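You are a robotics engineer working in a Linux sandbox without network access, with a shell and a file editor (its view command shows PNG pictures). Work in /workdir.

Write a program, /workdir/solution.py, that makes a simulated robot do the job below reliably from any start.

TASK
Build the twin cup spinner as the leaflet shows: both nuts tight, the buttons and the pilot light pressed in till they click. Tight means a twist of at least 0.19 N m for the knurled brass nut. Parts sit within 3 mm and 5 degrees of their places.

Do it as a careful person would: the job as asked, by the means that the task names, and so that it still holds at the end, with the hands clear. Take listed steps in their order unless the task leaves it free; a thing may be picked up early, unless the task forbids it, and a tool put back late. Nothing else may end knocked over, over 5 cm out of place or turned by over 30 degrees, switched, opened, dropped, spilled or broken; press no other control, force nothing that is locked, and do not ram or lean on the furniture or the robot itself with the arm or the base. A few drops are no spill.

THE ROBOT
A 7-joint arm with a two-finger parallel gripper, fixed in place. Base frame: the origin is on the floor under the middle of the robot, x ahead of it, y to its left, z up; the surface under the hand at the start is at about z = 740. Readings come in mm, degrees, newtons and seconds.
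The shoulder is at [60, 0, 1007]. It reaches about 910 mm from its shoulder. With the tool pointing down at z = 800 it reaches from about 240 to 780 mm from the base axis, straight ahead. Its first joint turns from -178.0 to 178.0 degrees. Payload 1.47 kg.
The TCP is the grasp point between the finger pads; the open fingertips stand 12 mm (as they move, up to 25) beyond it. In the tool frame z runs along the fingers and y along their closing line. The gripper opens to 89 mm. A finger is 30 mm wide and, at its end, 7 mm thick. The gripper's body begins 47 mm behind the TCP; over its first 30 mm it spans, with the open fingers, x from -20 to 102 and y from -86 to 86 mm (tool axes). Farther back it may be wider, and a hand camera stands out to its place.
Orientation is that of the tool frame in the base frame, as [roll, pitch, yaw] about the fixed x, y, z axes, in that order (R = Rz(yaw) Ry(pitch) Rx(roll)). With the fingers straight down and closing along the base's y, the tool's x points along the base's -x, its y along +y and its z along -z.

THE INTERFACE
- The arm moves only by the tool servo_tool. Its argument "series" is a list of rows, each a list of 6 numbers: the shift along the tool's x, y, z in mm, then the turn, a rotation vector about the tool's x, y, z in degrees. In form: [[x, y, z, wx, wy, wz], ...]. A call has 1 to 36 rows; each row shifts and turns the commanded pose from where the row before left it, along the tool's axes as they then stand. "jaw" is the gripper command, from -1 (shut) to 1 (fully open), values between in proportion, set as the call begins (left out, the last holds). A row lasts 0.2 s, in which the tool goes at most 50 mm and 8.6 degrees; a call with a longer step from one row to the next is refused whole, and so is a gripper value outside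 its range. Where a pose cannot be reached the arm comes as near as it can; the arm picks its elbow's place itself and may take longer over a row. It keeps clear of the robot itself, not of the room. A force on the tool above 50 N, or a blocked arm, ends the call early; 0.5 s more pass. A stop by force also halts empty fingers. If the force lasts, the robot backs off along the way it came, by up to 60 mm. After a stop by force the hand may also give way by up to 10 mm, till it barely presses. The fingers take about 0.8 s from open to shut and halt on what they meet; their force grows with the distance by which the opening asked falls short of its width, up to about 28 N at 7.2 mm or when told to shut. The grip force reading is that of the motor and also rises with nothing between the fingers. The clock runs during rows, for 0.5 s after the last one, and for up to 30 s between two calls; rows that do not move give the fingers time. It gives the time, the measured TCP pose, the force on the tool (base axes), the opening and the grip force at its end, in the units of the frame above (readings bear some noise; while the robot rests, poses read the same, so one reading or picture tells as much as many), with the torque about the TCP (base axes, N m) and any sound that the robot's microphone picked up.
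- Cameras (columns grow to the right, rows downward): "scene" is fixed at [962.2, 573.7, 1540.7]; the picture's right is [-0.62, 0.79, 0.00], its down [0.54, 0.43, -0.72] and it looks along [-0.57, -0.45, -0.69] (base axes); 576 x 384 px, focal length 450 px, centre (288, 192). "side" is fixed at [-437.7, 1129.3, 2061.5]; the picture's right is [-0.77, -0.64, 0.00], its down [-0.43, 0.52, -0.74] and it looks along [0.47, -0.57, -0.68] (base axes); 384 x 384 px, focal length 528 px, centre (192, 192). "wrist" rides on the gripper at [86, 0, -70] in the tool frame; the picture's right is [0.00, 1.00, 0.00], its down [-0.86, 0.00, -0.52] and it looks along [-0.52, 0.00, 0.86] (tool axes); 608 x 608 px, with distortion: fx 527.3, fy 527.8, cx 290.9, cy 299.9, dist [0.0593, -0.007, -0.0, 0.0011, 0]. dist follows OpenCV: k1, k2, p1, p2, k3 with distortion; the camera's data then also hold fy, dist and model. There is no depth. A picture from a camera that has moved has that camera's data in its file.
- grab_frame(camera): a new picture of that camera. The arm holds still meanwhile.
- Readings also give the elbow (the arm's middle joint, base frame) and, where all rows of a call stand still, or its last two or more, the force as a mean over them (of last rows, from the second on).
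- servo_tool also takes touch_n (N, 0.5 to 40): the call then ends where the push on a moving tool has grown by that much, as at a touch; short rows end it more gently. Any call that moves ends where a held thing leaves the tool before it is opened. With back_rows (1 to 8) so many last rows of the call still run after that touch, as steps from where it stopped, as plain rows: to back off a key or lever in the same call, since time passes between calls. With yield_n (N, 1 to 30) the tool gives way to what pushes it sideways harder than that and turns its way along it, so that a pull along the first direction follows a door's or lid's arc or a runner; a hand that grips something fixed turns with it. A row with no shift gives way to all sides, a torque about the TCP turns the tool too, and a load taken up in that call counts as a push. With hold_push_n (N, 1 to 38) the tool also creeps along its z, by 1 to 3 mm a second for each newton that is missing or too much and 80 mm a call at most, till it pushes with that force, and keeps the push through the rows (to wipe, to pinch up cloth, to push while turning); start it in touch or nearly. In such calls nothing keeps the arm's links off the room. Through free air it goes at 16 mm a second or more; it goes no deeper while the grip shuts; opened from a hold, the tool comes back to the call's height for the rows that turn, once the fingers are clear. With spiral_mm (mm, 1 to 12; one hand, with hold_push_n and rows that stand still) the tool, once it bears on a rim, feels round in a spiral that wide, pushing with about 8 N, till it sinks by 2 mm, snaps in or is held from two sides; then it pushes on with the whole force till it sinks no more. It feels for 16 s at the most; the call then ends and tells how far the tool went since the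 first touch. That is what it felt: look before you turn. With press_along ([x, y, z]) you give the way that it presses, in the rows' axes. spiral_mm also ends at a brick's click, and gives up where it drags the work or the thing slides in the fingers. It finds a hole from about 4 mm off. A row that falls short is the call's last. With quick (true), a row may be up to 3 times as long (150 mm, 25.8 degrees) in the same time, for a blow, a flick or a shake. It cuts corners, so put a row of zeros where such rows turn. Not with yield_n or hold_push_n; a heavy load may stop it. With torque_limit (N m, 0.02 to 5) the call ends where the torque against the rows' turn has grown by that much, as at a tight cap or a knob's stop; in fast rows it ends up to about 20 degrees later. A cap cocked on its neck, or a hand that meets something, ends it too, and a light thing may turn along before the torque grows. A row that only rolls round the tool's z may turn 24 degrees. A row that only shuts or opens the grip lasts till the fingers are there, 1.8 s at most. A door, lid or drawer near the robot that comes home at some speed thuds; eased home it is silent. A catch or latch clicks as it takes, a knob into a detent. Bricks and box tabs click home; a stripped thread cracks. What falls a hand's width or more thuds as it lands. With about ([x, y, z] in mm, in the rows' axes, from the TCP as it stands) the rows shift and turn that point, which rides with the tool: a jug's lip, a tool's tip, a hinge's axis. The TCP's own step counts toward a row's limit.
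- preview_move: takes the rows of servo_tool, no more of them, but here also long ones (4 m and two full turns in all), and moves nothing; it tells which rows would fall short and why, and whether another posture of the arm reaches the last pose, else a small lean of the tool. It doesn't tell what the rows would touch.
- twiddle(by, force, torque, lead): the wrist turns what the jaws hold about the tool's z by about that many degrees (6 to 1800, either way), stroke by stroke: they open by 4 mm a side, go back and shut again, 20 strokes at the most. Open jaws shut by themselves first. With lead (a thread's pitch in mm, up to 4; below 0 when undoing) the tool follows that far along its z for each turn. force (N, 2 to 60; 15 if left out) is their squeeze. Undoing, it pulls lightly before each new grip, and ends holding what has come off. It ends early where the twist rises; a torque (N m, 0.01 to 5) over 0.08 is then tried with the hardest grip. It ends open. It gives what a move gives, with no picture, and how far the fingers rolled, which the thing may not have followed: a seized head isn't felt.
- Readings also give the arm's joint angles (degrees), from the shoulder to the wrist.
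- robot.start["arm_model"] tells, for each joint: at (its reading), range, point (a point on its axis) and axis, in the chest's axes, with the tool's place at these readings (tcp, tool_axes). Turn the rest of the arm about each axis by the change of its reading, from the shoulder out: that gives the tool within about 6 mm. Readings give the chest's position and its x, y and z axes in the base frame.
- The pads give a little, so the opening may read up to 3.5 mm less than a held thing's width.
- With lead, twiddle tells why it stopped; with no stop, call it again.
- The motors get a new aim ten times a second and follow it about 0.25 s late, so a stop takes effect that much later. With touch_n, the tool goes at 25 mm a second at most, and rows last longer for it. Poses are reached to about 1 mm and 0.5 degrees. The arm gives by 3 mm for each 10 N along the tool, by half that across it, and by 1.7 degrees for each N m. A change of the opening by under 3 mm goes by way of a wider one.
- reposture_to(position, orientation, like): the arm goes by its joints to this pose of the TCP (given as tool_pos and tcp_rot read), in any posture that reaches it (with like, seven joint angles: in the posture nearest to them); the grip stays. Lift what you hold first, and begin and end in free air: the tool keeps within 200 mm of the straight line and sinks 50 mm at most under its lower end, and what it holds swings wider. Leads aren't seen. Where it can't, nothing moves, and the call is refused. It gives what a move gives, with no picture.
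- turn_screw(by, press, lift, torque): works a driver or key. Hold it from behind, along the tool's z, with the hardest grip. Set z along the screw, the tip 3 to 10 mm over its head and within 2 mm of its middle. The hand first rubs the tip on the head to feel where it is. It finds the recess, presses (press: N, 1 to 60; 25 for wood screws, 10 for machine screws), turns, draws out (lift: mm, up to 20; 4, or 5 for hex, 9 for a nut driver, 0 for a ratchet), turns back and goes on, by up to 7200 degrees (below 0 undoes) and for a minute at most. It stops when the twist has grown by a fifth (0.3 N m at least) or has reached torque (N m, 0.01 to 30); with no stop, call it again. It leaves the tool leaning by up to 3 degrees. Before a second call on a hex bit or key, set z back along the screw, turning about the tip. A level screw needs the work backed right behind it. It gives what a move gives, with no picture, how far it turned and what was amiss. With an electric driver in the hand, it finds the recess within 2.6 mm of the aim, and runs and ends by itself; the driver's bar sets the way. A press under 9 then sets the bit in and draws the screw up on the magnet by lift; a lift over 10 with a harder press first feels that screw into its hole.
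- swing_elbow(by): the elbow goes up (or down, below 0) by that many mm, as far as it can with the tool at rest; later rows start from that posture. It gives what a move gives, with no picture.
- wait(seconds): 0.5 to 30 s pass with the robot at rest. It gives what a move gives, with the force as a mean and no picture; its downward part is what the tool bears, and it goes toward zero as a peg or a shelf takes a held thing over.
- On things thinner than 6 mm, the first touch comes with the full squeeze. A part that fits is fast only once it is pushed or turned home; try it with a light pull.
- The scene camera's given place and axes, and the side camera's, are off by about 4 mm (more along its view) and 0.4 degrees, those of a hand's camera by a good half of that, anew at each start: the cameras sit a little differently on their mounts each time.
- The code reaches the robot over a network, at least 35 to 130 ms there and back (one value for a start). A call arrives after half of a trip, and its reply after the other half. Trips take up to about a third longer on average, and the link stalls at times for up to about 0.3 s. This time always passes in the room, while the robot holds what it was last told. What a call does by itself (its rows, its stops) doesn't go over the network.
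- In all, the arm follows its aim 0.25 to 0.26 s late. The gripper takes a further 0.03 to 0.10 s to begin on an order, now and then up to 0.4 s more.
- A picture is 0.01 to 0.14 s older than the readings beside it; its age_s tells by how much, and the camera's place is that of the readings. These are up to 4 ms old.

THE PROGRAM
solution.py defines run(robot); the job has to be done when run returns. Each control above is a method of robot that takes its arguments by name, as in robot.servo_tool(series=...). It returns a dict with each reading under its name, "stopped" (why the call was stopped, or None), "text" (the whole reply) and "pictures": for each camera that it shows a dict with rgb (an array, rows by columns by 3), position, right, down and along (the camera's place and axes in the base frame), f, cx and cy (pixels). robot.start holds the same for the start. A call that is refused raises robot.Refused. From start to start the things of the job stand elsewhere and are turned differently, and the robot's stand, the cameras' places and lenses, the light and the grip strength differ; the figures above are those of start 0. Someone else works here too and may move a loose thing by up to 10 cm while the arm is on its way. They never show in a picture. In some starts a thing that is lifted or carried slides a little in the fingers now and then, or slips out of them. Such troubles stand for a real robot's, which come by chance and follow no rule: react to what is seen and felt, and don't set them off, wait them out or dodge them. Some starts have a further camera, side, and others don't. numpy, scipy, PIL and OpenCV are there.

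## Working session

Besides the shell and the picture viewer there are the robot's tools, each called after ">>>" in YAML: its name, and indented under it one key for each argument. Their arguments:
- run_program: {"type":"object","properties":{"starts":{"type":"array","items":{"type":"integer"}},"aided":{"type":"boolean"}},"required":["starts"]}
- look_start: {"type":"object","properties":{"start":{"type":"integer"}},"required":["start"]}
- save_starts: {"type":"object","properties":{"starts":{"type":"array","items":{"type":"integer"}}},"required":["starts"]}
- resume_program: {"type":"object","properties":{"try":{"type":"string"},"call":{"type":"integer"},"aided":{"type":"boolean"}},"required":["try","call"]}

Start 0 reads:
time: 0.0
tool_pos: [377.5, 104.4, 1086.8]
tcp_rot: [180.0, 0.0, 180.0]
ft_force: [-0.1, 0.6, -0.3]
ft_torque: [-0.02, -0.03, 0.01]
width: 88.7
grasp_force: 0.0
joint angles: [68.6, -36.8, -35.2, 122.6, -20.2, 88.9, -140.5]
elbow: [34.3, -142.0, 1267.1]
chest position: [-0.1, 0.2, 1006.8]
chest axes: [[1.0, 0.0004, 0.0], [-0.0004, 1.0, 0.0], [0.0, 0.0, 1.0]]
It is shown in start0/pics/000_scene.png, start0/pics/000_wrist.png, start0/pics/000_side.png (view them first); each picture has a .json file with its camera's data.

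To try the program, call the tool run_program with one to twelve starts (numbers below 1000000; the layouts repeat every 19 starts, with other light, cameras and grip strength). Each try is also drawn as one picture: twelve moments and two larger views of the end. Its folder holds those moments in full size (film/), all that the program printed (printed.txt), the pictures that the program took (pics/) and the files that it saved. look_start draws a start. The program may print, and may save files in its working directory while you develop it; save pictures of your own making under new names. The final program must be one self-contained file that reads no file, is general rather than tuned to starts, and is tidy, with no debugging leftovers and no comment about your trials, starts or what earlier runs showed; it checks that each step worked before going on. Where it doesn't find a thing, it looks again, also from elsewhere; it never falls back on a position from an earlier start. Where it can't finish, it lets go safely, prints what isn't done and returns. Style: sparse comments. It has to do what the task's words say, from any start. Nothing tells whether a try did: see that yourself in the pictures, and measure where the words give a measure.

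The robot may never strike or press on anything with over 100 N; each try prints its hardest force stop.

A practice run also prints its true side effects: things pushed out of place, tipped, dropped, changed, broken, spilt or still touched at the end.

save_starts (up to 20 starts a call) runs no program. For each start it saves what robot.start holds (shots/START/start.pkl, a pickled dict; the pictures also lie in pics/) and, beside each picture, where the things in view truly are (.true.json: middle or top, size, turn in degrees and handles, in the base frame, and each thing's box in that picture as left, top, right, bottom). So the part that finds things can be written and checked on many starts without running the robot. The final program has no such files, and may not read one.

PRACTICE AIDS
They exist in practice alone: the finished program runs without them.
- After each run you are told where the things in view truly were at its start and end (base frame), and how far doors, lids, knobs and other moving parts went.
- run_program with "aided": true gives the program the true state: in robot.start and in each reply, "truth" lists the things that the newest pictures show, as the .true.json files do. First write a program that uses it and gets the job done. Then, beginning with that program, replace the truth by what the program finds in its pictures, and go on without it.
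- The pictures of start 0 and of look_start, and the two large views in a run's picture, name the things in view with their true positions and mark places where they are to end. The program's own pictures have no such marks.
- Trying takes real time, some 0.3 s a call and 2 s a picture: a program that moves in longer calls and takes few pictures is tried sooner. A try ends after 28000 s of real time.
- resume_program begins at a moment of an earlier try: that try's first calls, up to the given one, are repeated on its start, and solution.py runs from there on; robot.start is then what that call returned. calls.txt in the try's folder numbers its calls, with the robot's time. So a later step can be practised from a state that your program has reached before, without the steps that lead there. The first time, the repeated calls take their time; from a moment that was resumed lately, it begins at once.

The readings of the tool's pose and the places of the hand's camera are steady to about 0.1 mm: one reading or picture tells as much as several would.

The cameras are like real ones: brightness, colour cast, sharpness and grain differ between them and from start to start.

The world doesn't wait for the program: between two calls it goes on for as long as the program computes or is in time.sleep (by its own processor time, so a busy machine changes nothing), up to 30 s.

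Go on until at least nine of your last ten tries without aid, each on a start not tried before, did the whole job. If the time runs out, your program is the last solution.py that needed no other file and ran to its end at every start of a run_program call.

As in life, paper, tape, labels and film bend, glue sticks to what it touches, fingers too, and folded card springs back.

```bash
cd /workdir; ls -laR . | head -60; for f in start0/pics/*.json; do echo $f; cat $f; echo; done; nproc; free -g; python3 -c "import cv2, numpy, scipy; print(cv2.__version__, numpy.__version__, scipy.__version__)"
```

```text
.:
total 16
drwxr-xr-x  4 agent agent 4096 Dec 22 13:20 .
drwxr-xr-x 22 root  root  4096 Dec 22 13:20 ..
drwxr-xr-x  2 agent agent 4096 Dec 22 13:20 pics
drwxr-xr-x  3 agent agent 4096 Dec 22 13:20 start0

./pics:
total 8
drwxr-xr-x 2 agent agent 4096 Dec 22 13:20 .
drwxr-xr-x 4 agent agent 4096 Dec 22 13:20 ..

./start0:
total 12
drwxr-xr-x 3 agent agent 4096 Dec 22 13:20 .
drwxr-xr-x 4 agent agent 4096 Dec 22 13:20 ..
drwxr-xr-x 2 agent agent 4096 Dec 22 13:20 pics

./start0/pics:
total 976
drwxr-xr-x 2 agent agent   4096 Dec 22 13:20 .
drwxr-xr-x 3 agent agent   4096 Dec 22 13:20 ..
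-rw-r--r-- 1 agent agent    196 Jan  1  1970 000_scene.json
-rw-r--r-- 1 agent agent 319651 Jan  1  1970 000_scene.png
-rw-r--r-- 1 agent agent    198 Jan  1  1970 000_side.json
-rw-r--r-- 1 agent agent 230162 Jan  1  1970 000_side.png
-rw-r--r-- 1 agent agent    267 Jan  1  1970 000_wrist.json
-rw-r--r-- 1 agent agent 421765 Jan  1  1970 000_wrist.png
start0/pics/000_scene.json
{"position": [962.2, 573.7, 1540.7], "right": [-0.6171, 0.7869, 0.0], "down": [0.5431, 0.4259, -0.7236], "along": [-0.5694, -0.4466, -0.6902], "f": 449.5, "cx": 288.0, "cy": 192.0, "age_s": 0.049}
start0/pics/000_side.json
{"position": [-437.7, 1129.3, 2061.5], "right": [-0.7722, -0.6354, 0.0], "down": [-0.4302, 0.5228, -0.7359], "along": [0.4676, -0.5683, -0.677], "f": 527.5, "cx": 192.0, "cy": 192.0, "age_s": 0.056}
start0/pics/000_wrist.json
{"position": [291.1, 105.0, 1156.9], "right": [-0.002, 1.0, -0.0006], "down": [0.8559, 0.002, 0.5171], "along": [0.5171, 0.0006, -0.8559], "f": 527.3, "cx": 290.9, "cy": 299.9, "fy": 527.8, "dist": [0.0593, -0.007, -0.0, 0.0011, 0], "model": "radial", "age_s": 0.047}
2
               total        used        free      shared  buff/cache   available
Mem:               3           0           3           0           0           3
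Swap:              0           0           0
4.12.0 2.3.5 1.16.1
```

View /workdir/start0/pics/000_scene.png

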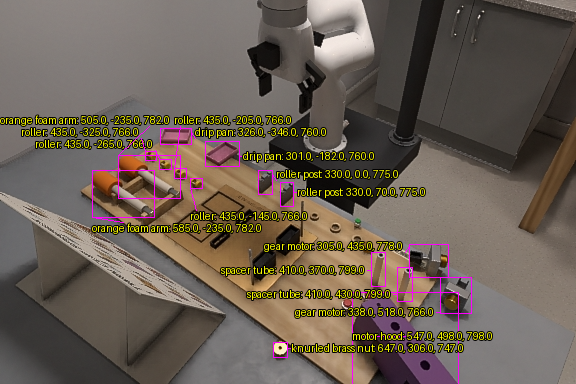

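View /workdir/start0/pics/000_wrist.png

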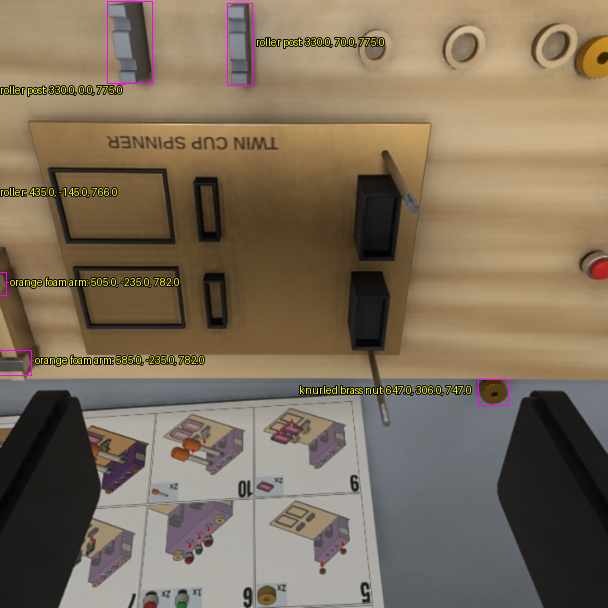

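View /workdir/start0/pics/000_side.png

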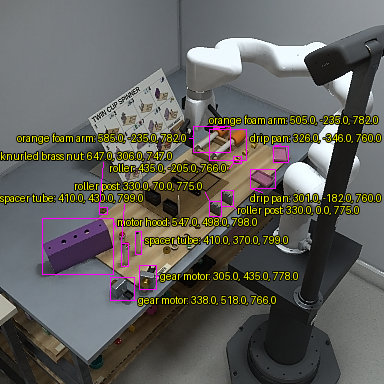

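>>> save_starts:
  starts: [0,1,2,3,4,5,6,7,8,9,10,11,12,13,14,15,16,17,18]

```text
shots/0: start.pkl, pics/000_scene.true.json, pics/000_wrist.true.json, pics/000_side.true.json
shots/1: start.pkl, pics/000_scene.true.json, pics/000_wrist.true.json, pics/000_side.true.json
shots/2: start.pkl, pics/000_scene.true.json, pics/000_wrist.true.json, pics/000_side.true.json
shots/3: start.pkl, pics/000_scene.true.json, pics/000_wrist.true.json, pics/000_side.true.json
shots/4: start.pkl, pics/000_scene.true.json, pics/000_wrist.true.json, pics/000_side.true.json
shots/5: start.pkl, pics/000_scene.true.json, pics/000_wrist.true.json, pics/000_side.true.json
shots/6: start.pkl, pics/000_scene.true.json, pics/000_wrist.true.json, pics/000_side.true.json
shots/7: start.pkl, pics/000_scene.true.json, pics/000_wrist.true.json, pics/000_side.true.json
shots/8: start.pkl, pics/000_scene.true.json, pics/000_wrist.true.json, pics/000_side.true.json
shots/9: start.pkl, pics/000_scene.true.json, pics/000_wrist.true.json, pics/000_side.true.json
shots/10: start.pkl, pics/000_scene.true.json, pics/000_wrist.true.json, pics/000_side.true.json
shots/11: start.pkl, pics/000_scene.true.json, pics/000_wrist.true.json, pics/000_side.true.json
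shots/12: start.pkl, pics/000_scene.true.json, pics/000_wrist.true.json, pics/000_side.true.json
shots/13: start.pkl, pics/000_scene.true.json, pics/000_wrist.true.json, pics/000_side.true.json
shots/14: start.pkl, pics/000_scene.true.json, pics/000_wrist.true.json, pics/000_side.true.json
shots/15: start.pkl, pics/000_scene.true.json, pics/000_wrist.true.json, pics/000_side.true.json
shots/16: start.pkl, pics/000_scene.true.json, pics/000_wrist.true.json, pics/000_side.true.json
shots/17: start.pkl, pics/000_scene.true.json, pics/000_wrist.true.json, pics/000_side.true.json
shots/18: start.pkl, pics/000_scene.true.json, pics/000_wrist.true.json, pics/000_side.true.json
```

```bash
cd /workdir; ls -R shots/0 shots/1; for f in shots/0/pics/*.true.json; do echo $f; cat $f; echo; done; python3 -c "
import pickle
d=pickle.load(open('shots/0/start.pkl','rb'))
for k,v in d.items():
    if k=='pictures':
        for c,p in v.items(): print(c,{a:(b if a!='rgb' else b.shape) for a,b in p.items()})
    else: print(k,v)
"
```

```text
shots/0:
pics
start.pkl

shots/0/pics:
000_scene.json
000_scene.png
000_scene.true.json
000_side.json
000_side.png
000_side.true.json
000_wrist.json
000_wrist.png
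000_wrist.true.json

shots/1:
pics
start.pkl

shots/1/pics:
000_scene.json
000_scene.png
000_scene.true.json
000_side.json
000_side.png
000_side.true.json
000_wrist.json
000_wrist.png
000_wrist.true.json
shots/0/pics/000_scene.true.json
{"time_s": 0.0, "things": [{"name": "motor hood", "centre": [547.0, 498.0, 798.0], "size": [53.0, 200.0, 98.0], "yaw": -21.0, "tilt": 5, "foot_top_z": [740.0, 857.0], "box": [352, 292, 458, 384]}, {"name": "gear motor", "centre": [338.0, 518.0, 766.0], "size": [76.0, 46.0, 52.0], "yaw": -179.0, "tilt": 0, "foot_top_z": [740.0, 792.0], "box": [440, 277, 471, 313]}, {"name": "spacer tube", "centre": [410.0, 430.0, 799.0], "size": [14.0, 13.0, 94.0], "yaw": -90.0, "tilt": 0, "foot_top_z": [752.0, 846.0], "box": [397, 267, 412, 301]}, {"name": "roller post", "centre": [330.0, 70.0, 775.0], "size": [10.0, 42.0, 46.0], "yaw": -90.0, "tilt": 0, "foot_top_z": [752.0, 798.0], "box": [280, 182, 293, 206]}, {"name": "roller", "centre": [435.0, -145.0, 766.0], "size": [18.0, 18.0, 27.0], "yaw": -154.0, "tilt": 90, "foot_top_z": [757.0, 775.0], "box": [190, 178, 202, 188]}, {"name": "roller", "centre": [435.0, -205.0, 766.0], "size": [18.0, 18.0, 27.0], "yaw": -154.0, "tilt": 90, "foot_top_z": [757.0, 775.0], "box": [174, 168, 186, 178]}, {"name": "drip pan", "centre": [301.0, -182.0, 760.0], "size": [80.0, 54.0, 16.0], "yaw": -1.0, "tilt": 0, "foot_top_z": [752.0, 768.0], "box": [205, 141, 239, 166]}, {"name": "orange foam arm", "centre": [585.0, -235.0, 782.0], "size": [47.0, 47.0, 210.0], "yaw": 90.0, "tilt": 90, "foot_top_z": [758.0, 806.0], "box": [92, 170, 154, 217]}, {"name": "gear motor", "centre": [305.0, 435.0, 778.0], "size": [76.0, 46.0, 52.0], "yaw": -66.0, "tilt": 0, "foot_top_z": [752.0, 804.0], "box": [409, 244, 448, 277]}, {"name": "spacer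 tube", "centre": [410.0, 370.0, 799.0], "size": [14.0, 13.0, 94.0], "yaw": -90.0, "tilt": 0, "foot_top_z": [752.0, 846.0], "box": [371, 252, 385, 286]}, {"name": "roller post", "centre": [330.0, 0.0, 775.0], "size": [10.0, 42.0, 46.0], "yaw": -90.0, "tilt": 0, "foot_top_z": [752.0, 798.0], "box": [258, 170, 272, 194]}, {"name": "roller", "centre": [435.0, -265.0, 766.0], "size": [18.0, 18.0, 27.0], "yaw": -154.0, "tilt": 90, "foot_top_z": [757.0, 775.0], "box": [159, 159, 171, 169]}, {"name": "roller", "centre": [435.0, -325.0, 766.0], "size": [18.0, 18.0, 27.0], "yaw": -154.0, "tilt": 90, "foot_top_z": [757.0, 775.0], "box": [145, 151, 156, 160]}, {"name": "drip pan", "centre": [326.0, -346.0, 760.0], "size": [80.0, 54.0, 16.0], "yaw": -54.0, "tilt": 0, "foot_top_z": [752.0, 768.0], "box": [160, 128, 191, 144]}, {"name": "orange foam arm", "centre": [505.0, -235.0, 782.0], "size": [47.0, 47.0, 210.0], "yaw": 90.0, "tilt": 90, "foot_top_z": [758.0, 806.0], "box": [118, 155, 180, 198]}, {"name": "knurled brass nut", "centre": [647.0, 306.0, 747.0], "size": [25.0, 25.0, 14.0], "yaw": 119.0, "tilt": 0, "foot_top_z": [740.0, 754.0], "box": [273, 342, 287, 357]}]}
shots/0/pics/000_side.true.json
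{"time_s": 0.0, "things": [{"name": "motor hood", "centre": [547.0, 498.0, 798.0], "size": [53.0, 200.0, 98.0], "yaw": -21.0, "tilt": 5, "foot_top_z": [740.0, 857.0], "box": [42, 218, 113, 274]}, {"name": "gear motor", "centre": [338.0, 518.0, 766.0], "size": [76.0, 46.0, 52.0], "yaw": -179.0, "tilt": 0, "foot_top_z": [740.0, 792.0], "box": [110, 277, 134, 300]}, {"name": "spacer tube", "centre": [410.0, 430.0, 799.0], "size": [14.0, 13.0, 94.0], "yaw": -90.0, "tilt": 0, "foot_top_z": [752.0, 846.0], "box": [121, 243, 128, 266]}, {"name": "roller post", "centre": [330.0, 70.0, 775.0], "size": [10.0, 42.0, 46.0], "yaw": -90.0, "tilt": 0, "foot_top_z": [752.0, 798.0], "box": [209, 201, 221, 216]}, {"name": "roller", "centre": [435.0, -145.0, 766.0], "size": [18.0, 18.0, 27.0], "yaw": -154.0, "tilt": 90, "foot_top_z": [757.0, 775.0]}, {"name": "roller", "centre": [435.0, -205.0, 766.0], "size": [18.0, 18.0, 27.0], "yaw": -154.0, "tilt": 90, "foot_top_z": [757.0, 775.0], "box": [233, 156, 241, 163]}, {"name": "drip pan", "centre": [301.0, -182.0, 760.0], "size": [80.0, 54.0, 16.0], "yaw": -1.0, "tilt": 0, "foot_top_z": [752.0, 768.0], "box": [250, 169, 275, 188]}, {"name": "orange foam arm", "centre": [585.0, -235.0, 782.0], "size": [47.0, 47.0, 210.0], "yaw": 90.0, "tilt": 90, "foot_top_z": [758.0, 806.0], "box": [193, 126, 230, 152]}, {"name": "gear motor", "centre": [305.0, 435.0, 778.0], "size": [76.0, 46.0, 52.0], "yaw": -66.0, "tilt": 0, "foot_top_z": [752.0, 804.0], "box": [139, 265, 156, 289]}, {"name": "spacer tube", "centre": [410.0, 370.0, 799.0], "size": [14.0, 13.0, 94.0], "yaw": -90.0, "tilt": 0, "foot_top_z": [752.0, 846.0], "box": [135, 231, 141, 254]}, {"name": "roller post", "centre": [330.0, 0.0, 775.0], "size": [10.0, 42.0, 46.0], "yaw": -90.0, "tilt": 0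, "foot_top_z": [752.0, 798.0], "box": [221, 190, 233, 206]}, {"name": "roller", "centre": [435.0, -265.0, 766.0], "size": [18.0, 18.0, 27.0], "yaw": -154.0, "tilt": 90, "foot_top_z": [757.0, 775.0]}, {"name": "roller", "centre": [435.0, -325.0, 766.0], "size": [18.0, 18.0, 27.0], "yaw": -154.0, "tilt": 90, "foot_top_z": [757.0, 775.0]}, {"name": "drip pan", "centre": [326.0, -346.0, 760.0], "size": [80.0, 54.0, 16.0], "yaw": -54.0, "tilt": 0, "foot_top_z": [752.0, 768.0], "box": [273, 146, 288, 162]}, {"name": "orange foam arm", "centre": [505.0, -235.0, 782.0], "size": [47.0, 47.0, 210.0], "yaw": 90.0, "tilt": 90, "foot_top_z": [758.0, 806.0], "box": [209, 129, 246, 160]}, {"name": "knurled brass nut", "centre": [647.0, 306.0, 747.0], "size": [25.0, 25.0, 14.0], "yaw": 119.0, "tilt": 0, "foot_top_z": [740.0, 754.0], "box": [99, 207, 107, 214]}]}
shots/0/pics/000_wrist.true.json
{"time_s": 0.0, "things": [{"name": "motor hood", "centre": [547.0, 498.0, 798.0], "size": [53.0, 200.0, 98.0], "yaw": -21.0, "tilt": 5, "foot_top_z": [740.0, 857.0]}, {"name": "gear motor", "centre": [338.0, 518.0, 766.0], "size": [76.0, 46.0, 52.0], "yaw": -179.0, "tilt": 0, "foot_top_z": [740.0, 792.0]}, {"name": "spacer tube", "centre": [410.0, 430.0, 799.0], "size": [14.0, 13.0, 94.0], "yaw": -90.0, "tilt": 0, "foot_top_z": [752.0, 846.0]}, {"name": "roller post", "centre": [330.0, 70.0, 775.0], "size": [10.0, 42.0, 46.0], "yaw": -90.0, "tilt": 0, "foot_top_z": [752.0, 798.0], "box": [227, 3, 252, 85]}, {"name": "roller", "centre": [435.0, -145.0, 766.0], "size": [18.0, 18.0, 27.0], "yaw": -154.0, "tilt": 90, "foot_top_z": [757.0, 775.0], "box": [-29, 180, -12, 205]}, {"name": "roller", "centre": [435.0, -205.0, 766.0], "size": [18.0, 18.0, 27.0], "yaw": -154.0, "tilt": 90, "foot_top_z": [757.0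, 775.0]}, {"name": "drip pan", "centre": [301.0, -182.0, 760.0], "size": [80.0, 54.0, 16.0], "yaw": -1.0, "tilt": 0, "foot_top_z": [752.0, 768.0]}, {"name": "orange foam arm", "centre": [585.0, -235.0, 782.0], "size": [47.0, 47.0, 210.0], "yaw": 90.0, "tilt": 90, "foot_top_z": [758.0, 806.0], "box": [-29, 350, 31, 375]}, {"name": "gear motor", "centre": [305.0, 435.0, 778.0], "size": [76.0, 46.0, 52.0], "yaw": -66.0, "tilt": 0, "foot_top_z": [752.0, 804.0]}, {"name": "spacer tube", "centre": [410.0, 370.0, 799.0], "size": [14.0, 13.0, 94.0], "yaw": -90.0, "tilt": 0, "foot_top_z": [752.0, 846.0]}, {"name": "roller post", "centre": [330.0, 0.0, 775.0], "size": [10.0, 42.0, 46.0], "yaw": -90.0, "tilt": 0, "foot_top_z": [752.0, 798.0], "box": [107, 1, 152, 83]}, {"name": "roller", "centre": [435.0, -265.0, 766.0], "size": [18.0, 18.0, 27.0], "yaw": -154.0, "tilt": 90, "foot_top_z": [757.0, 775.0]}, {"name": "roller", "centre": [435.0, -325.0, 766.0], "size": [18.0, 18.0, 27.0], "yaw": -154.0, "tilt": 90, "foot_top_z": [757.0, 775.0]}, {"name": "drip pan", "centre": [326.0, -346.0, 760.0], "size": [80.0, 54.0, 16.0], "yaw": -54.0, "tilt": 0, "foot_top_z": [752.0, 768.0]}, {"name": "orange foam arm", "centre": [505.0, -235.0, 782.0], "size": [47.0, 47.0, 210.0], "yaw": 90.0, "tilt": 90, "foot_top_z": [758.0, 806.0], "box": [-29, 272, 6, 295]}, {"name": "knurled brass nut", "centre": [647.0, 306.0, 747.0], "size": [25.0, 25.0, 14.0], "yaw": 119.0, "tilt": 0, "foot_top_z": [740.0, 754.0], "box": [478, 379, 508, 405]}]}
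stopped None
text time: 0.0
tool_pos: [377.5, 104.4, 1086.8]
tcp_rot: [180.0, 0.0, 180.0]
ft_force: [-0.1, 0.6, -0.3]
ft_torque: [-0.02, -0.03, 0.01]
width: 88.7
grasp_force: 0.0
joint angles: [68.6, -36.8, -35.2, 122.6, -20.2, 88.9, -140.5]
elbow: [34.3, -142.0, 1267.1]
chest position: [-0.1, 0.2, 1006.8]
chest axes: [[1.0, 0.0004, 0.0], [-0.0004, 1.0, 0.0], [0.0, 0.0, 1.0]]
time 0.0
tool_pos [377.5, 104.4, 1086.8]
tcp_rot [180.0, 0.0, 180.0]
ft_force [-0.1, 0.6, -0.3]
ft_torque [-0.02, -0.03, 0.01]
width 88.7
grasp_force 0.0
joint angles [68.6, -36.8, -35.2, 122.6, -20.2, 88.9, -140.5]
elbow [34.3, -142.0, 1267.1]
chest position [-0.1, 0.2, 1006.8]
chest axes [[1.0, 0.0004, 0.0], [-0.0004, 1.0, 0.0], [0.0, 0.0, 1.0]]
scene {'position': array([ 962.2,  573.7, 1540.7]), 'right': array([-0.6171,  0.7869,  0.    ]), 'down': array([ 0.5431,  0.4259, -0.7236]), 'along': array([-0.5694, -0.4466, -0.6902]), 'f': 449.5, 'cx': 288.0, 'cy': 192.0, 'age_s': 0.049, 'rgb': (384, 576, 3)}
wrist {'position': array([ 291.1,  105. , 1156.9]), 'right': array([-2.e-03,  1.e+00, -6.e-04]), 'down': array([0.8559, 0.002 , 0.5171]), 'along': array([ 5.171e-01,  6.000e-04, -8.559e-01]), 'f': 527.3, 'cx': 290.9, 'cy': 299.9, 'fy': 527.8, 'dist': array([ 0.0593, -0.007 , -0.    ,  0.0011,  0.    ]), 'model': 'radial', 'age_s': 0.047, 'rgb': (608, 608, 3)}
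side {'position': array([-437.7, 1129.3, 2061.5]), 'right': array([-0.7722, -0.6354,  0.    ]), 'down': array([-0.4302,  0.5228, -0.7359]), 'along': array([ 0.4676, -0.5683, -0.677 ]), 'f': 527.5, 'cx': 192.0, 'cy': 192.0, 'age_s': 0.056, 'rgb': (384, 384, 3)}
arm_model {'at': [68.56, -36.77, -35.17, 122.58, -20.17, 88.91, -140.51], 'range': [[-175.0, 175.0], [-116.0, 118.0], [-175.0, 175.0], [-3.0, 181.0], [-175.0, 175.0], [-95.0, 178.0], [-175.0, 175.0]], 'point': [[60.0, 0.0, 0.0], [60.0, 0.0, 0.0], [-4.1, -163.3, 234.7], [36.6, -142.3, 260.4], [318.8, 55.9, 326.6], [318.8, 55.9, 326.6], [377.5, 104.2, 229.6]], 'axis': [[0.0, 0.0, 1.0], [-0.9308, 0.3655, 0.0], [-0.2188, -0.5572, 0.801], [-0.5923, 0.7283, 0.3448], [0.7713, 0.6362, -0.019], [-0.6363, 0.7714, 0.0], [0.0, 0.0, -1.0]], 'slides': [False, False, False, False, False, False, False], 'tcp': [377.5, 104.2, 79.8], 'tool_axes': [[-1.0, -0.0004, 0.0], [-0.0004, 1.0, 0.0], [0.0, 0.0, -1.0]]}
```

```bash
cd /workdir; python3 -c "
import json,pickle
for s in range(19):
    d=pickle.load(open(f'shots/{s}/start.pkl','rb'))
    t=json.load(open(f'shots/{s}/pics/000_scene.true.json'))['things']
    print(s,d['tool_pos'],d['tcp_rot'],d['chest position'],d['chest axes'][0],list(d['pictures']),d['pictures']['scene']['position'],d['pictures']['scene']['f'], d['pictures']['wrist']['f'],d['pictures']['wrist']['dist'])
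    for x in sorted(t,key=lambda x:x['name']): print('   ',x['name'],x['centre'],x['size'],x['yaw'],x['tilt'],x['foot_top_z'])
" | head -180
python3 -c "
from PIL import Image
for k in range(0,19,6):
    im=Image.new('RGB',(576*3,384*2))
    for i,s in enumerate(range(k,min(k+6,19))):
        im.paste(Image.open(f'shots/{s}/pics/000_scene.png'),((i%3)*576,(i//3)*384))
    im.save(f'pics/scenes_{k}.png')
    im=Image.new('RGB',(608*3,608*2))
    for i,s in enumerate(range(k,min(k+6,19))):
        im.paste(Image.open(f'shots/{s}/pics/000_wrist.png'),((i%3)*608,(i//3)*608))
    im.save(f'pics/wrists_{k}.png')
"
```

```text
0 [377.5, 104.4, 1086.8] [180.0, 0.0, 180.0] [-0.1, 0.2, 1006.8] [1.0, 0.0004, 0.0] ['scene', 'wrist', 'side'] [ 962.2  573.7 1540.7] 449.5 527.3 [ 0.0593 -0.007  -0.      0.0011  0.    ]
    drip pan [301.0, -182.0, 760.0] [80.0, 54.0, 16.0] -1.0 0 [752.0, 768.0]
    drip pan [326.0, -346.0, 760.0] [80.0, 54.0, 16.0] -54.0 0 [752.0, 768.0]
    gear motor [338.0, 518.0, 766.0] [76.0, 46.0, 52.0] -179.0 0 [740.0, 792.0]
    gear motor [305.0, 435.0, 778.0] [76.0, 46.0, 52.0] -66.0 0 [752.0, 804.0]
    knurled brass nut [647.0, 306.0, 747.0] [25.0, 25.0, 14.0] 119.0 0 [740.0, 754.0]
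    motor hood [547.0, 498.0, 798.0] [53.0, 200.0, 98.0] -21.0 5 [740.0, 857.0]
    orange foam arm [585.0, -235.0, 782.0] [47.0, 47.0, 210.0] 90.0 90 [758.0, 806.0]
    orange foam arm [505.0, -235.0, 782.0] [47.0, 47.0, 210.0] 90.0 90 [758.0, 806.0]
    roller [435.0, -145.0, 766.0] [18.0, 18.0, 27.0] -154.0 90 [757.0, 775.0]
    roller [435.0, -205.0, 766.0] [18.0, 18.0, 27.0] -154.0 90 [757.0, 775.0]
    roller [435.0, -265.0, 766.0] [18.0, 18.0, 27.0] -154.0 90 [757.0, 775.0]
    roller [435.0, -325.0, 766.0] [18.0, 18.0, 27.0] -154.0 90 [757.0, 775.0]
    roller post [330.0, 70.0, 775.0] [10.0, 42.0, 46.0] -90.0 0 [752.0, 798.0]
    roller post [330.0, 0.0, 775.0] [10.0, 42.0, 46.0] -90.0 0 [752.0, 798.0]
    spacer tube [410.0, 430.0, 799.0] [14.0, 13.0, 94.0] -90.0 0 [752.0, 846.0]
    spacer tube [410.0, 370.0, 799.0] [14.0, 13.0, 94.0] -90.0 0 [752.0, 846.0]
1 [460.8, -105.3, 1053.7] [180.0, 0.0, -180.0] [-0.1, -0.1, 1006.9] [1.0, 0.0004, 0.0] ['scene', 'wrist', 'side'] [   5.6  951.4 1778.6] 519.8 527.3 [ 0.0593 -0.007  -0.      0.0011  0.    ]
    drip pan [286.0, -227.0, 759.0] [80.0, 54.0, 16.0] -89.0 25 [740.0, 778.0]
    drip pan [376.0, -502.0, 755.0] [80.0, 54.0, 16.0] -19.0 10 [740.0, 769.0]
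    gear motor [614.0, 311.0, 778.0] [76.0, 46.0, 52.0] -70.0 0 [752.0, 804.0]
    gear motor [337.0, 421.0, 766.0] [76.0, 46.0, 52.0] 162.0 0 [740.0, 792.0]
    knurled brass nut [276.0, 281.0, 753.0] [25.0, 25.0, 14.0] 86.0 90 [735.0, 770.0]
    motor hood [500.0, 168.0, 801.0] [53.0, 200.0, 98.0] -90.0 0 [752.0, 849.0]
    orange foam arm [585.0, -335.0, 782.0] [47.0, 47.0, 210.0] 90.0 90 [758.0, 806.0]
    orange foam arm [505.0, -335.0, 782.0] [47.0, 47.0, 210.0] 90.0 90 [758.0, 806.0]
    roller [435.0, -245.0, 766.0] [18.0, 18.0, 27.0] -168.0 90 [757.0, 775.0]
    roller [435.0, -305.0, 766.0] [18.0, 18.0, 27.0] -168.0 90 [757.0, 775.0]
    roller [435.0, -365.0, 766.0] [18.0, 18.0, 27.0] -168.0 90 [757.0, 775.0]
    roller [435.0, -425.0, 766.0] [18.0, 18.0, 27.0] -168.0 90 [757.0, 775.0]
    roller post [330.0, -30.0, 775.0] [10.0, 42.0, 46.0] -90.0 0 [752.0, 798.0]
    roller post [330.0, -100.0, 775.0] [10.0, 42.0, 46.0] -90.0 0 [752.0, 798.0]
    spacer tube [410.0, 330.0, 799.0] [14.0, 13.0, 94.0] -90.0 0 [752.0, 846.0]
    spacer tube [410.0, 270.0, 799.0] [14.0, 13.0, 94.0] -90.0 0 [752.0, 846.0]
2 [450.3, 107.0, 1017.7] [180.0, 0.0, -180.0] [0.2, 0.1, 1007.0] [1.0, 0.0, 0.0] ['scene', 'wrist', 'side'] [-198.   466.5 1656.8] 428.0 527.3 [ 0.0593 -0.007  -0.      0.0011  0.    ]
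    drip pan [565.0, -67.0, 760.0] [80.0, 54.0, 16.0] -60.0 0 [752.0, 768.0]
    drip pan [672.0, -101.0, 754.0] [80.0, 54.0, 16.0] -134.0 13 [740.0, 768.0]
    gear motor [298.0, 629.0, 778.0] [76.0, 46.0, 52.0] -45.0 0 [752.0, 804.0]
    gear motor [154.0, 665.0, 771.0] [76.0, 46.0, 52.0] -142.0 90 [731.0, 811.0]
    knurled brass nut [77.0, 528.0, 759.0] [25.0, 25.0, 14.0] 89.0 0 [752.0, 766.0]
    motor hood [305.0, 472.0, 801.0] [53.0, 200.0, 98.0] -45.0 0 [752.0, 849.0]
    orange foam arm [721.0, 177.0, 782.0] [47.0, 47.0, 210.0] 135.0 90 [758.0, 806.0]
    orange foam arm [665.0, 120.0, 782.0] [47.0, 47.0, 210.0] 135.0 90 [758.0, 806.0]
    roller [552.0, 134.0, 766.0] [18.0, 18.0, 27.0] -122.0 90 [757.0, 775.0]
    roller [594.0, 92.0, 766.0] [18.0, 18.0, 27.0] -122.0 90 [757.0, 775.0]
    roller [636.0, 49.0, 766.0] [18.0, 18.0, 27.0] -122.0 90 [757.0, 775.0]
    roller [679.0, 7.0, 766.0] [18.0, 18.0, 27.0] -122.0 90 [757.0, 775.0]
    roller post [325.0, 212.0, 775.0] [10.0, 42.0, 46.0] -45.0 0 [752.0, 798.0]
    roller post [375.0, 163.0, 775.0] [10.0, 42.0, 46.0] -45.0 0 [752.0, 798.0]
    spacer tube [127.0, 523.0, 799.0] [14.0, 13.0, 94.0] -45.0 0 [752.0, 846.0]
    spacer tube [170.0, 481.0, 799.0] [14.0, 13.0, 94.0] -45.0 0 [752.0, 846.0]
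3 [420.3, 269.4, 1062.8] [-180.0, 0.0, 180.0] [-0.1, -0.1, 1007.1] [1.0, 0.0, 0.0] ['scene', 'wrist', 'side'] [-658.1  576.3 1771.2] 527.5 527.3 [ 0.0593 -0.007  -0.      0.0011  0.    ]
    drip pan [390.0, 129.0, 760.0] [80.0, 54.0, 16.0] -45.0 0 [752.0, 768.0]
    drip pan [684.0, 25.0, 754.0] [80.0, 54.0, 16.0] 96.0 7 [740.0, 768.0]
    gear motor [-33.0, 599.0, 766.0] [76.0, 46.0, 52.0] 130.0 0 [740.0, 792.0]
    gear motor [103.0, 634.0, 778.0] [76.0, 46.0, 52.0] 47.0 0 [752.0, 804.0]
    knurled brass nut [170.0, 778.0, 750.0] [25.0, 25.0, 14.0] 25.0 32 [735.0, 764.0]
    motor hood [235.0, 543.0, 801.0] [53.0, 200.0, 98.0] -45.0 0 [752.0, 849.0]
    orange foam arm [651.0, 247.0, 782.0] [47.0, 47.0, 210.0] 135.0 90 [758.0, 806.0]
    orange foam arm [594.0, 191.0, 782.0] [47.0, 47.0, 210.0] 135.0 90 [758.0, 806.0]
    roller [481.0, 205.0, 766.0] [18.0, 18.0, 27.0] -120.0 90 [757.0, 775.0]
    roller [523.0, 163.0, 766.0] [18.0, 18.0, 27.0] -120.0 90 [757.0, 775.0]
    roller [566.0, 120.0, 766.0] [18.0, 18.0, 27.0] -120.0 90 [757.0, 775.0]
    roller [608.0, 78.0, 766.0] [18.0, 18.0, 27.0] -120.0 90 [757.0, 775.0]
    roller post [255.0, 283.0, 775.0] [10.0, 42.0, 46.0] -45.0 0 [752.0, 798.0]
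    roller post [304.0, 233.0, 775.0] [10.0, 42.0, 46.0] -45.0 0 [752.0, 798.0]
    spacer tube [57.0, 594.0, 799.0] [14.0, 13.0, 94.0] -45.0 0 [752.0, 846.0]
    spacer tube [99.0, 552.0, 799.0] [14.0, 13.0, 94.0] -45.0 0 [752.0, 846.0]
4 [-19.2, 358.2, 997.7] [-180.0, 0.0, 180.0] [-0.1, -0.0, 1007.0] [1.0, 0.0, 0.0] ['scene', 'wrist', 'side'] [ 378.1 -225.6 1680.4] 350.7 527.3 [ 0.0593 -0.007  -0.      0.0011  0.    ]
    drip pan [361.0, 151.0, 760.0] [80.0, 54.0, 16.0] 92.0 0 [752.0, 768.0]
    drip pan [526.0, -10.0, 758.0] [80.0, 54.0, 16.0] -84.0 12 [740.0, 776.0]
    gear motor [65.0, 794.0, 763.0] [76.0, 46.0, 52.0] -129.0 90 [740.0, 786.0]
    gear motor [16.0, 713.0, 772.0] [76.0, 46.0, 52.0] -129.0 19 [740.0, 804.0]
    knurled brass nut [-110.0, 612.0, 747.0] [25.0, 25.0, 14.0] -58.0 0 [740.0, 754.0]
    motor hood [199.0, 578.0, 801.0] [53.0, 200.0, 98.0] -45.0 0 [752.0, 849.0]
    orange foam arm [615.0, 283.0, 782.0] [47.0, 47.0, 210.0] 135.0 90 [758.0, 806.0]
    orange foam arm [559.0, 226.0, 782.0] [47.0, 47.0, 210.0] 135.0 90 [758.0, 806.0]
    roller [445.0, 240.0, 766.0] [18.0, 18.0, 27.0] -121.0 90 [757.0, 775.0]
    roller [488.0, 198.0, 766.0] [18.0, 18.0, 27.0] -121.0 90 [757.0, 775.0]
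    roller [530.0, 156.0, 766.0] [18.0, 18.0, 27.0] -121.0 90 [757.0, 775.0]
    roller [573.0, 113.0, 766.0] [18.0, 18.0, 27.0] -122.0 90 [757.0, 775.0]
    roller post [219.0, 318.0, 775.0] [10.0, 42.0, 46.0] -45.0 0 [752.0, 798.0]
    roller post [269.0, 269.0, 775.0] [10.0, 42.0, 46.0] -45.0 0 [752.0, 798.0]
    spacer tube [21.0, 629.0, 799.0] [14.0, 13.0, 94.0] -45.0 0 [752.0, 846.0]
    spacer tube [64.0, 587.0, 799.0] [14.0, 13.0, 94.0] -45.0 0 [752.0, 846.0]
5 [425.3, 316.7, 1013.5] [-180.0, 0.0, 180.0] [0.0, 0.0, 1007.0] [1.0, 0.0004, 0.0] ['scene', 'wrist', 'side'] [-282.9  801.5 1754.1] 527.5 527.3 [ 0.0593 -0.007  -0.      0.0011  0.    ]
    drip pan [318.0, -189.0, 760.0] [80.0, 54.0, 16.0] 6.0 0 [752.0, 768.0]
    drip pan [363.0, -369.0, 760.0] [80.0, 54.0, 16.0] 141.0 0 [752.0, 768.0]
    gear motor [604.0, 354.0, 778.0] [76.0, 46.0, 52.0] -176.0 0 [752.0, 804.0]
    gear motor [339.0, 450.0, 766.0] [76.0, 46.0, 52.0] 21.0 0 [740.0, 792.0]
    knurled brass nut [531.0, 460.0, 747.0] [25.0, 25.0, 14.0] 140.0 0 [740.0, 754.0]
    motor hood [524.0, 218.0, 801.0] [53.0, 200.0, 98.0] -94.0 0 [752.0, 849.0]
    orange foam arm [585.0, -285.0, 782.0] [47.0, 47.0, 210.0] 90.0 90 [758.0, 806.0]
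    orange foam arm [505.0, -285.0, 782.0] [47.0, 47.0, 210.0] 90.0 90 [758.0, 806.0]
    roller [435.0, -195.0, 766.0] [18.0, 18.0, 27.0] -168.0 90 [757.0, 775.0]
    roller [435.0, -255.0, 766.0] [18.0, 18.0, 27.0] -168.0 90 [757.0, 775.0]
    roller [435.0, -315.0, 766.0] [18.0, 18.0, 27.0] -168.0 90 [757.0, 775.0]
    roller [435.0, -375.0, 766.0] [18.0, 18.0, 27.0] -168.0 90 [757.0, 775.0]
    roller post [330.0, 20.0, 775.0] [10.0, 42.0, 46.0] -90.0 0 [752.0, 798.0]
    roller post [330.0, -50.0, 775.0] [10.0, 42.0, 46.0] -90.0 0 [752.0, 798.0]
    spacer tube [410.0, 380.0, 799.0] [14.0, 13.0, 94.0] -90.0 0 [752.0, 846.0]
    spacer tube [410.0, 320.0, 799.0] [14.0, 13.0, 94.0] -90.0 0 [752.0, 846.0]
6 [277.5, 311.1, 1029.2] [180.0, 0.0, -180.0] [0.1, 0.0, 1007.1] [1.0, 0.0, 0.0] ['scene', 'wrist', 'side'] [-408.1  567.  1474.6] 414.2 527.3 [ 0.0593 -0.007  -0.      0.0011  0.    ]
    drip pan [375.0, 197.0, 760.0] [80.0, 54.0, 16.0] -11.0 0 [752.0, 768.0]
    drip pan [588.0, -18.0, 758.0] [80.0, 54.0, 16.0] -17.0 13 [740.0, 777.0]
    gear motor [349.0, 747.0, 766.0] [76.0, 46.0, 52.0] 28.0 0 [740.0, 792.0]
    gear motor [-10.0, 639.0, 763.0] [76.0, 46.0, 52.0] -136.0 90 [740.0, 786.0]
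    knurled brass nut [167.0, 371.0, 750.0] [25.0, 25.0, 14.0] 116.0 32 [735.0, 764.0]
    motor hood [270.0, 578.0, 801.0] [53.0, 200.0, 98.0] -45.0 0 [752.0, 849.0]
    orange foam arm [686.0, 283.0, 782.0] [47.0, 47.0, 210.0] 135.0 90 [758.0, 806.0]
    orange foam arm [629.0, 226.0, 782.0] [47.0, 47.0, 210.0] 135.0 90 [758.0, 806.0]
    roller [516.0, 240.0, 766.0] [18.0, 18.0, 27.0] -126.0 90 [757.0, 775.0]
    roller [559.0, 198.0, 766.0] [18.0, 18.0, 27.0] -126.0 90 [757.0, 775.0]
    roller [601.0, 156.0, 766.0] [18.0, 18.0, 27.0] -126.0 90 [757.0, 775.0]
    roller [643.0, 113.0, 766.0] [18.0, 18.0, 27.0] -126.0 90 [757.0, 775.0]
    roller post [290.0, 318.0, 775.0] [10.0, 42.0, 46.0] -45.0 0 [752.0, 798.0]
    roller post [339.0, 269.0, 775.0] [10.0, 42.0, 46.0] -45.0 0 [752.0, 798.0]
    spacer tube [92.0, 629.0, 799.0] [14.0, 13.0, 94.0] -45.0 0 [752.0, 846.0]
    spacer tube [134.0, 587.0, 799.0] [14.0, 13.0, 94.0] -45.0 0 [752.0, 846.0]
7 [-8.6, 424.9, 1062.4] [-180.0, 0.0, -180.0] [0.1, -0.0, 1007.0] [1.0, 0.0, 0.0] ['scene', 'wrist', 'side'] [ 467.2 -409.8 1484.5] 388.4 527.3 [ 0.0593 -0.007  -0.      0.0011  0.    ]
    drip pan [396.0, 134.0, 760.0] [80.0, 54.0, 16.0] -41.0 0 [752.0, 768.0]
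    drip pan [580.0, -17.0, 760.0] [80.0, 54.0, 16.0] -66.0 0 [752.0, 768.0]
    gear motor [57.0, 657.0, 766.0] [76.0, 46.0, 52.0] -167.0 0 [740.0, 792.0]
    gear motor [343.0, 679.0, 766.0] [76.0, 46.0, 52.0] -120.0 0 [740.0, 792.0]
    knurled brass nut [246.0, 607.0, 759.0] [25.0, 25.0, 14.0] -163.0 0 [752.0, 766.0]
    motor hood [270.0, 508.0, 801.0] [53.0, 200.0, 98.0] -45.0 0 [752.0, 849.0]
    orange foam arm [686.0, 212.0, 782.0] [47.0, 47.0, 210.0] 135.0 90 [758.0, 806.0]
    orange foam arm [629.0, 156.0, 782.0] [47.0, 47.0, 210.0] 135.0 90 [758.0, 806.0]
    roller [516.0, 170.0, 766.0] [18.0, 18.0, 27.0] -125.0 90 [757.0, 775.0]
    roller [559.0, 127.0, 766.0] [18.0, 18.0, 27.0] -125.0 90 [757.0, 775.0]
    roller [601.0, 85.0, 766.0] [18.0, 18.0, 27.0] -125.0 90 [757.0, 775.0]
    roller [643.0, 42.0, 766.0] [18.0, 18.0, 27.0] -125.0 90 [757.0, 775.0]
    roller post [290.0, 247.0, 775.0] [10.0, 42.0, 46.0] -45.0 0 [752.0, 798.0]
    roller post [339.0, 198.0, 775.0] [10.0, 42.0, 46.0] -45.0 0 [752.0, 798.0]
    spacer tube [92.0, 559.0, 799.0] [14.0, 13.0, 94.0] -45.0 0 [752.0, 846.0]
    spacer tube [134.0, 516.0, 799.0] [14.0, 13.0, 94.0] -45.0 0 [752.0, 846.0]
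8 [433.5, -162.3, 1048.4] [180.0, 0.0, -180.0] [0.1, -0.0, 1006.8] [1.0, 0.0, 0.0] ['scene', 'wrist', 'side'] [ -72.1  967.5 1822.7] 527.5 527.3 [ 0.0593 -0.007  -0.      0.0011  0.    ]
    drip pan [372.0, -346.0, 755.0] [80.0, 54.0, 16.0] 156.0 11 [740.0, 771.0]
    drip pan [487.0, -350.0, 754.0] [80.0, 54.0, 16.0] -168.0 11 [740.0, 769.0]
    gear motor [533.0, 452.0, 778.0] [76.0, 46.0, 52.0] 23.0 0 [752.0, 804.0]
    gear motor [409.0, 559.0, 766.0] [76.0, 46.0, 52.0] -141.0 0 [740.0, 792.0]
    knurled brass nut [450.0, 480.0, 759.0] [25.0, 25.0, 14.0] 79.0 0 [752.0, 766.0]
    motor hood [463.0, 331.0, 801.0] [53.0, 200.0, 98.0] 83.0 0 [752.0, 849.0]
    orange foam arm [585.0, -185.0, 782.0] [47.0, 47.0, 210.0] 90.0 90 [758.0, 806.0]
    orange foam arm [505.0, -185.0, 782.0] [47.0, 47.0, 210.0] 90.0 90 [758.0, 806.0]
    roller [435.0, -95.0, 766.0] [18.0, 18.0, 27.0] -162.0 90 [757.0, 775.0]
    roller [435.0, -155.0, 766.0] [18.0, 18.0, 27.0] -162.0 90 [757.0, 775.0]
    roller [435.0, -215.0, 766.0] [18.0, 18.0, 27.0] -162.0 90 [757.0, 775.0]
    roller [435.0, -275.0, 766.0] [18.0, 18.0, 27.0] -162.0 90 [757.0, 775.0]
    roller post [330.0, 120.0, 775.0] [10.0, 42.0, 46.0] -90.0 0 [752.0, 798.0]
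    roller post [330.0, 50.0, 775.0] [10.0, 42.0, 46.0] -90.0 0 [752.0, 798.0]
    spacer tube [410.0, 480.0, 799.0] [14.0, 13.0, 94.0] -90.0 0 [752.0, 846.0]
    spacer tube [410.0, 420.0, 799.0] [14.0, 13.0, 94.0] -90.0 0 [752.0, 846.0]
9 [211.5, 313.5, 1056.4] [-180.0, 0.0, 180.0] [-0.0, -0.1, 1007.2] [1.0, 0.0, 0.0] ['scene', 'wrist', 'side'] [-547.5  483.8 1407. ] 447.4 527.3 [ 0.0593 -0.007  -0.      0.0011  0.    ]
    drip pan [411.0, 176.0, 760.0] [80.0, 54.0, 16.0] -126.0 0 [752.0, 768.0]
    drip pan [523.0, 113.0, 760.0] [80.0, 54.0, 16.0] -45.0 0 [752.0, 768.0]
    gear motor [-54.0, 692.0, 766.0] [76.0, 46.0, 52.0] 172.0 0 [740.0, 792.0]
    gear motor [250.0, 749.0, 778.0] [76.0, 46.0, 52.0] -19.0 0 [752.0, 804.0]
    knurled brass nut [-3.0, 560.0, 759.0] [25.0, 25.0, 14.0] 6.0 0 [752.0, 766.0]
    motor hood [235.0, 614.0, 801.0] [53.0, 200.0, 98.0] -45.0 0 [752.0, 849.0]
    orange foam arm [651.0, 318.0, 782.0] [47.0, 47.0, 210.0] 135.0 90 [758.0, 806.0]
    orange foam arm [594.0, 262.0, 782.0] [47.0, 47.0, 210.0] 135.0 90 [758.0, 806.0]
    roller [481.0, 276.0, 766.0] [18.0, 18.0, 27.0] -120.0 90 [757.0, 775.0]
    roller [523.0, 233.0, 766.0] [18.0, 18.0, 27.0] -120.0 90 [757.0, 775.0]
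    roller [566.0, 191.0, 766.0] [18.0, 18.0, 27.0] -120.0 90 [757.0, 775.0]
    roller [608.0, 148.0, 766.0] [18.0, 18.0, 27.0] -120.0 90 [757.0, 775.0]
    roller post [255.0, 354.0, 775.0] [10.0, 42.0, 46.0] -45.0 0 [752.0, 798.0]
    roller post [304.0, 304.0, 775.0] [10.0, 42.0, 46.0] -45.0 0 [752.0, 798.0]
    spacer tube [57.0, 665.0, 799.0] [14.0, 13.0, 94.0] -45.0 0 [752.0, 846.0]
    spacer tube [99.0, 622.0, 799.0] [14.0, 13.0, 94.0] -45.0 0 [752.0, 846.0]
10 [455.2, 279.5, 1033.9] [-180.0, 0.0, 180.0] [0.0, -0.2, 1007.0] [1.0, 0.0, 0.0] ['scene', 'wrist', 'side'] [-489.6  441.3 1822. ] 527.5 527.3 [ 0.0593 -0.007  -0.      0.0011  0.    ]
    drip pan [528.0, 132.0, 760.0] [80.0, 54.0, 16.0] 152.0 0 [752.0, 768.0]
    drip pan [669.0, 81.0, 760.0] [80.0, 54.0, 16.0] 131.0 0 [752.0, 768.0]
    gear motor [410.0, 762.0, 766.0] [76.0, 46.0, 52.0] 15.0 0 [740.0, 792.0]
    gear motor [196.0, 722.0, 778.0] [76.0, 46.0, 52.0] 136.0 0 [752.0, 804.0]
    knurled brass nut [130.0, 703.0, 747.0] [25.0, 25.0, 14.0] -29.0 0 [740.0, 754.0]
    motor hood [341.0, 578.0, 801.0] [53.0, 200.0, 98.0] -45.0 0 [752.0, 849.0]
    orange foam arm [757.0, 283.0, 782.0] [47.0, 47.0, 210.0] 135.0 90 [758.0, 806.0]
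    orange foam arm [700.0, 226.0, 782.0] [47.0, 47.0, 210.0] 135.0 90 [758.0, 806.0]
    roller [587.0, 240.0, 766.0] [18.0, 18.0, 27.0] -121.0 90 [757.0, 775.0]Traceback (most recent call last):
  File "<string>", line 7, in <module>
    for x in sorted(t,key=lambda x:x['name']): print('   ',x['name'],x['centre'],x['size'],x['yaw'],x['tilt'],x['foot_top_z'])
                                               ~~~~~^^^^^^^^^^^^^^^^^^^^^^^^^^^^^^^^^^^^^^^^^^^^^^^^^^^^^^^^^^^^^^^^^^^^^^^^^^
BrokenPipeError: [Errno 32] Broken pipe
```

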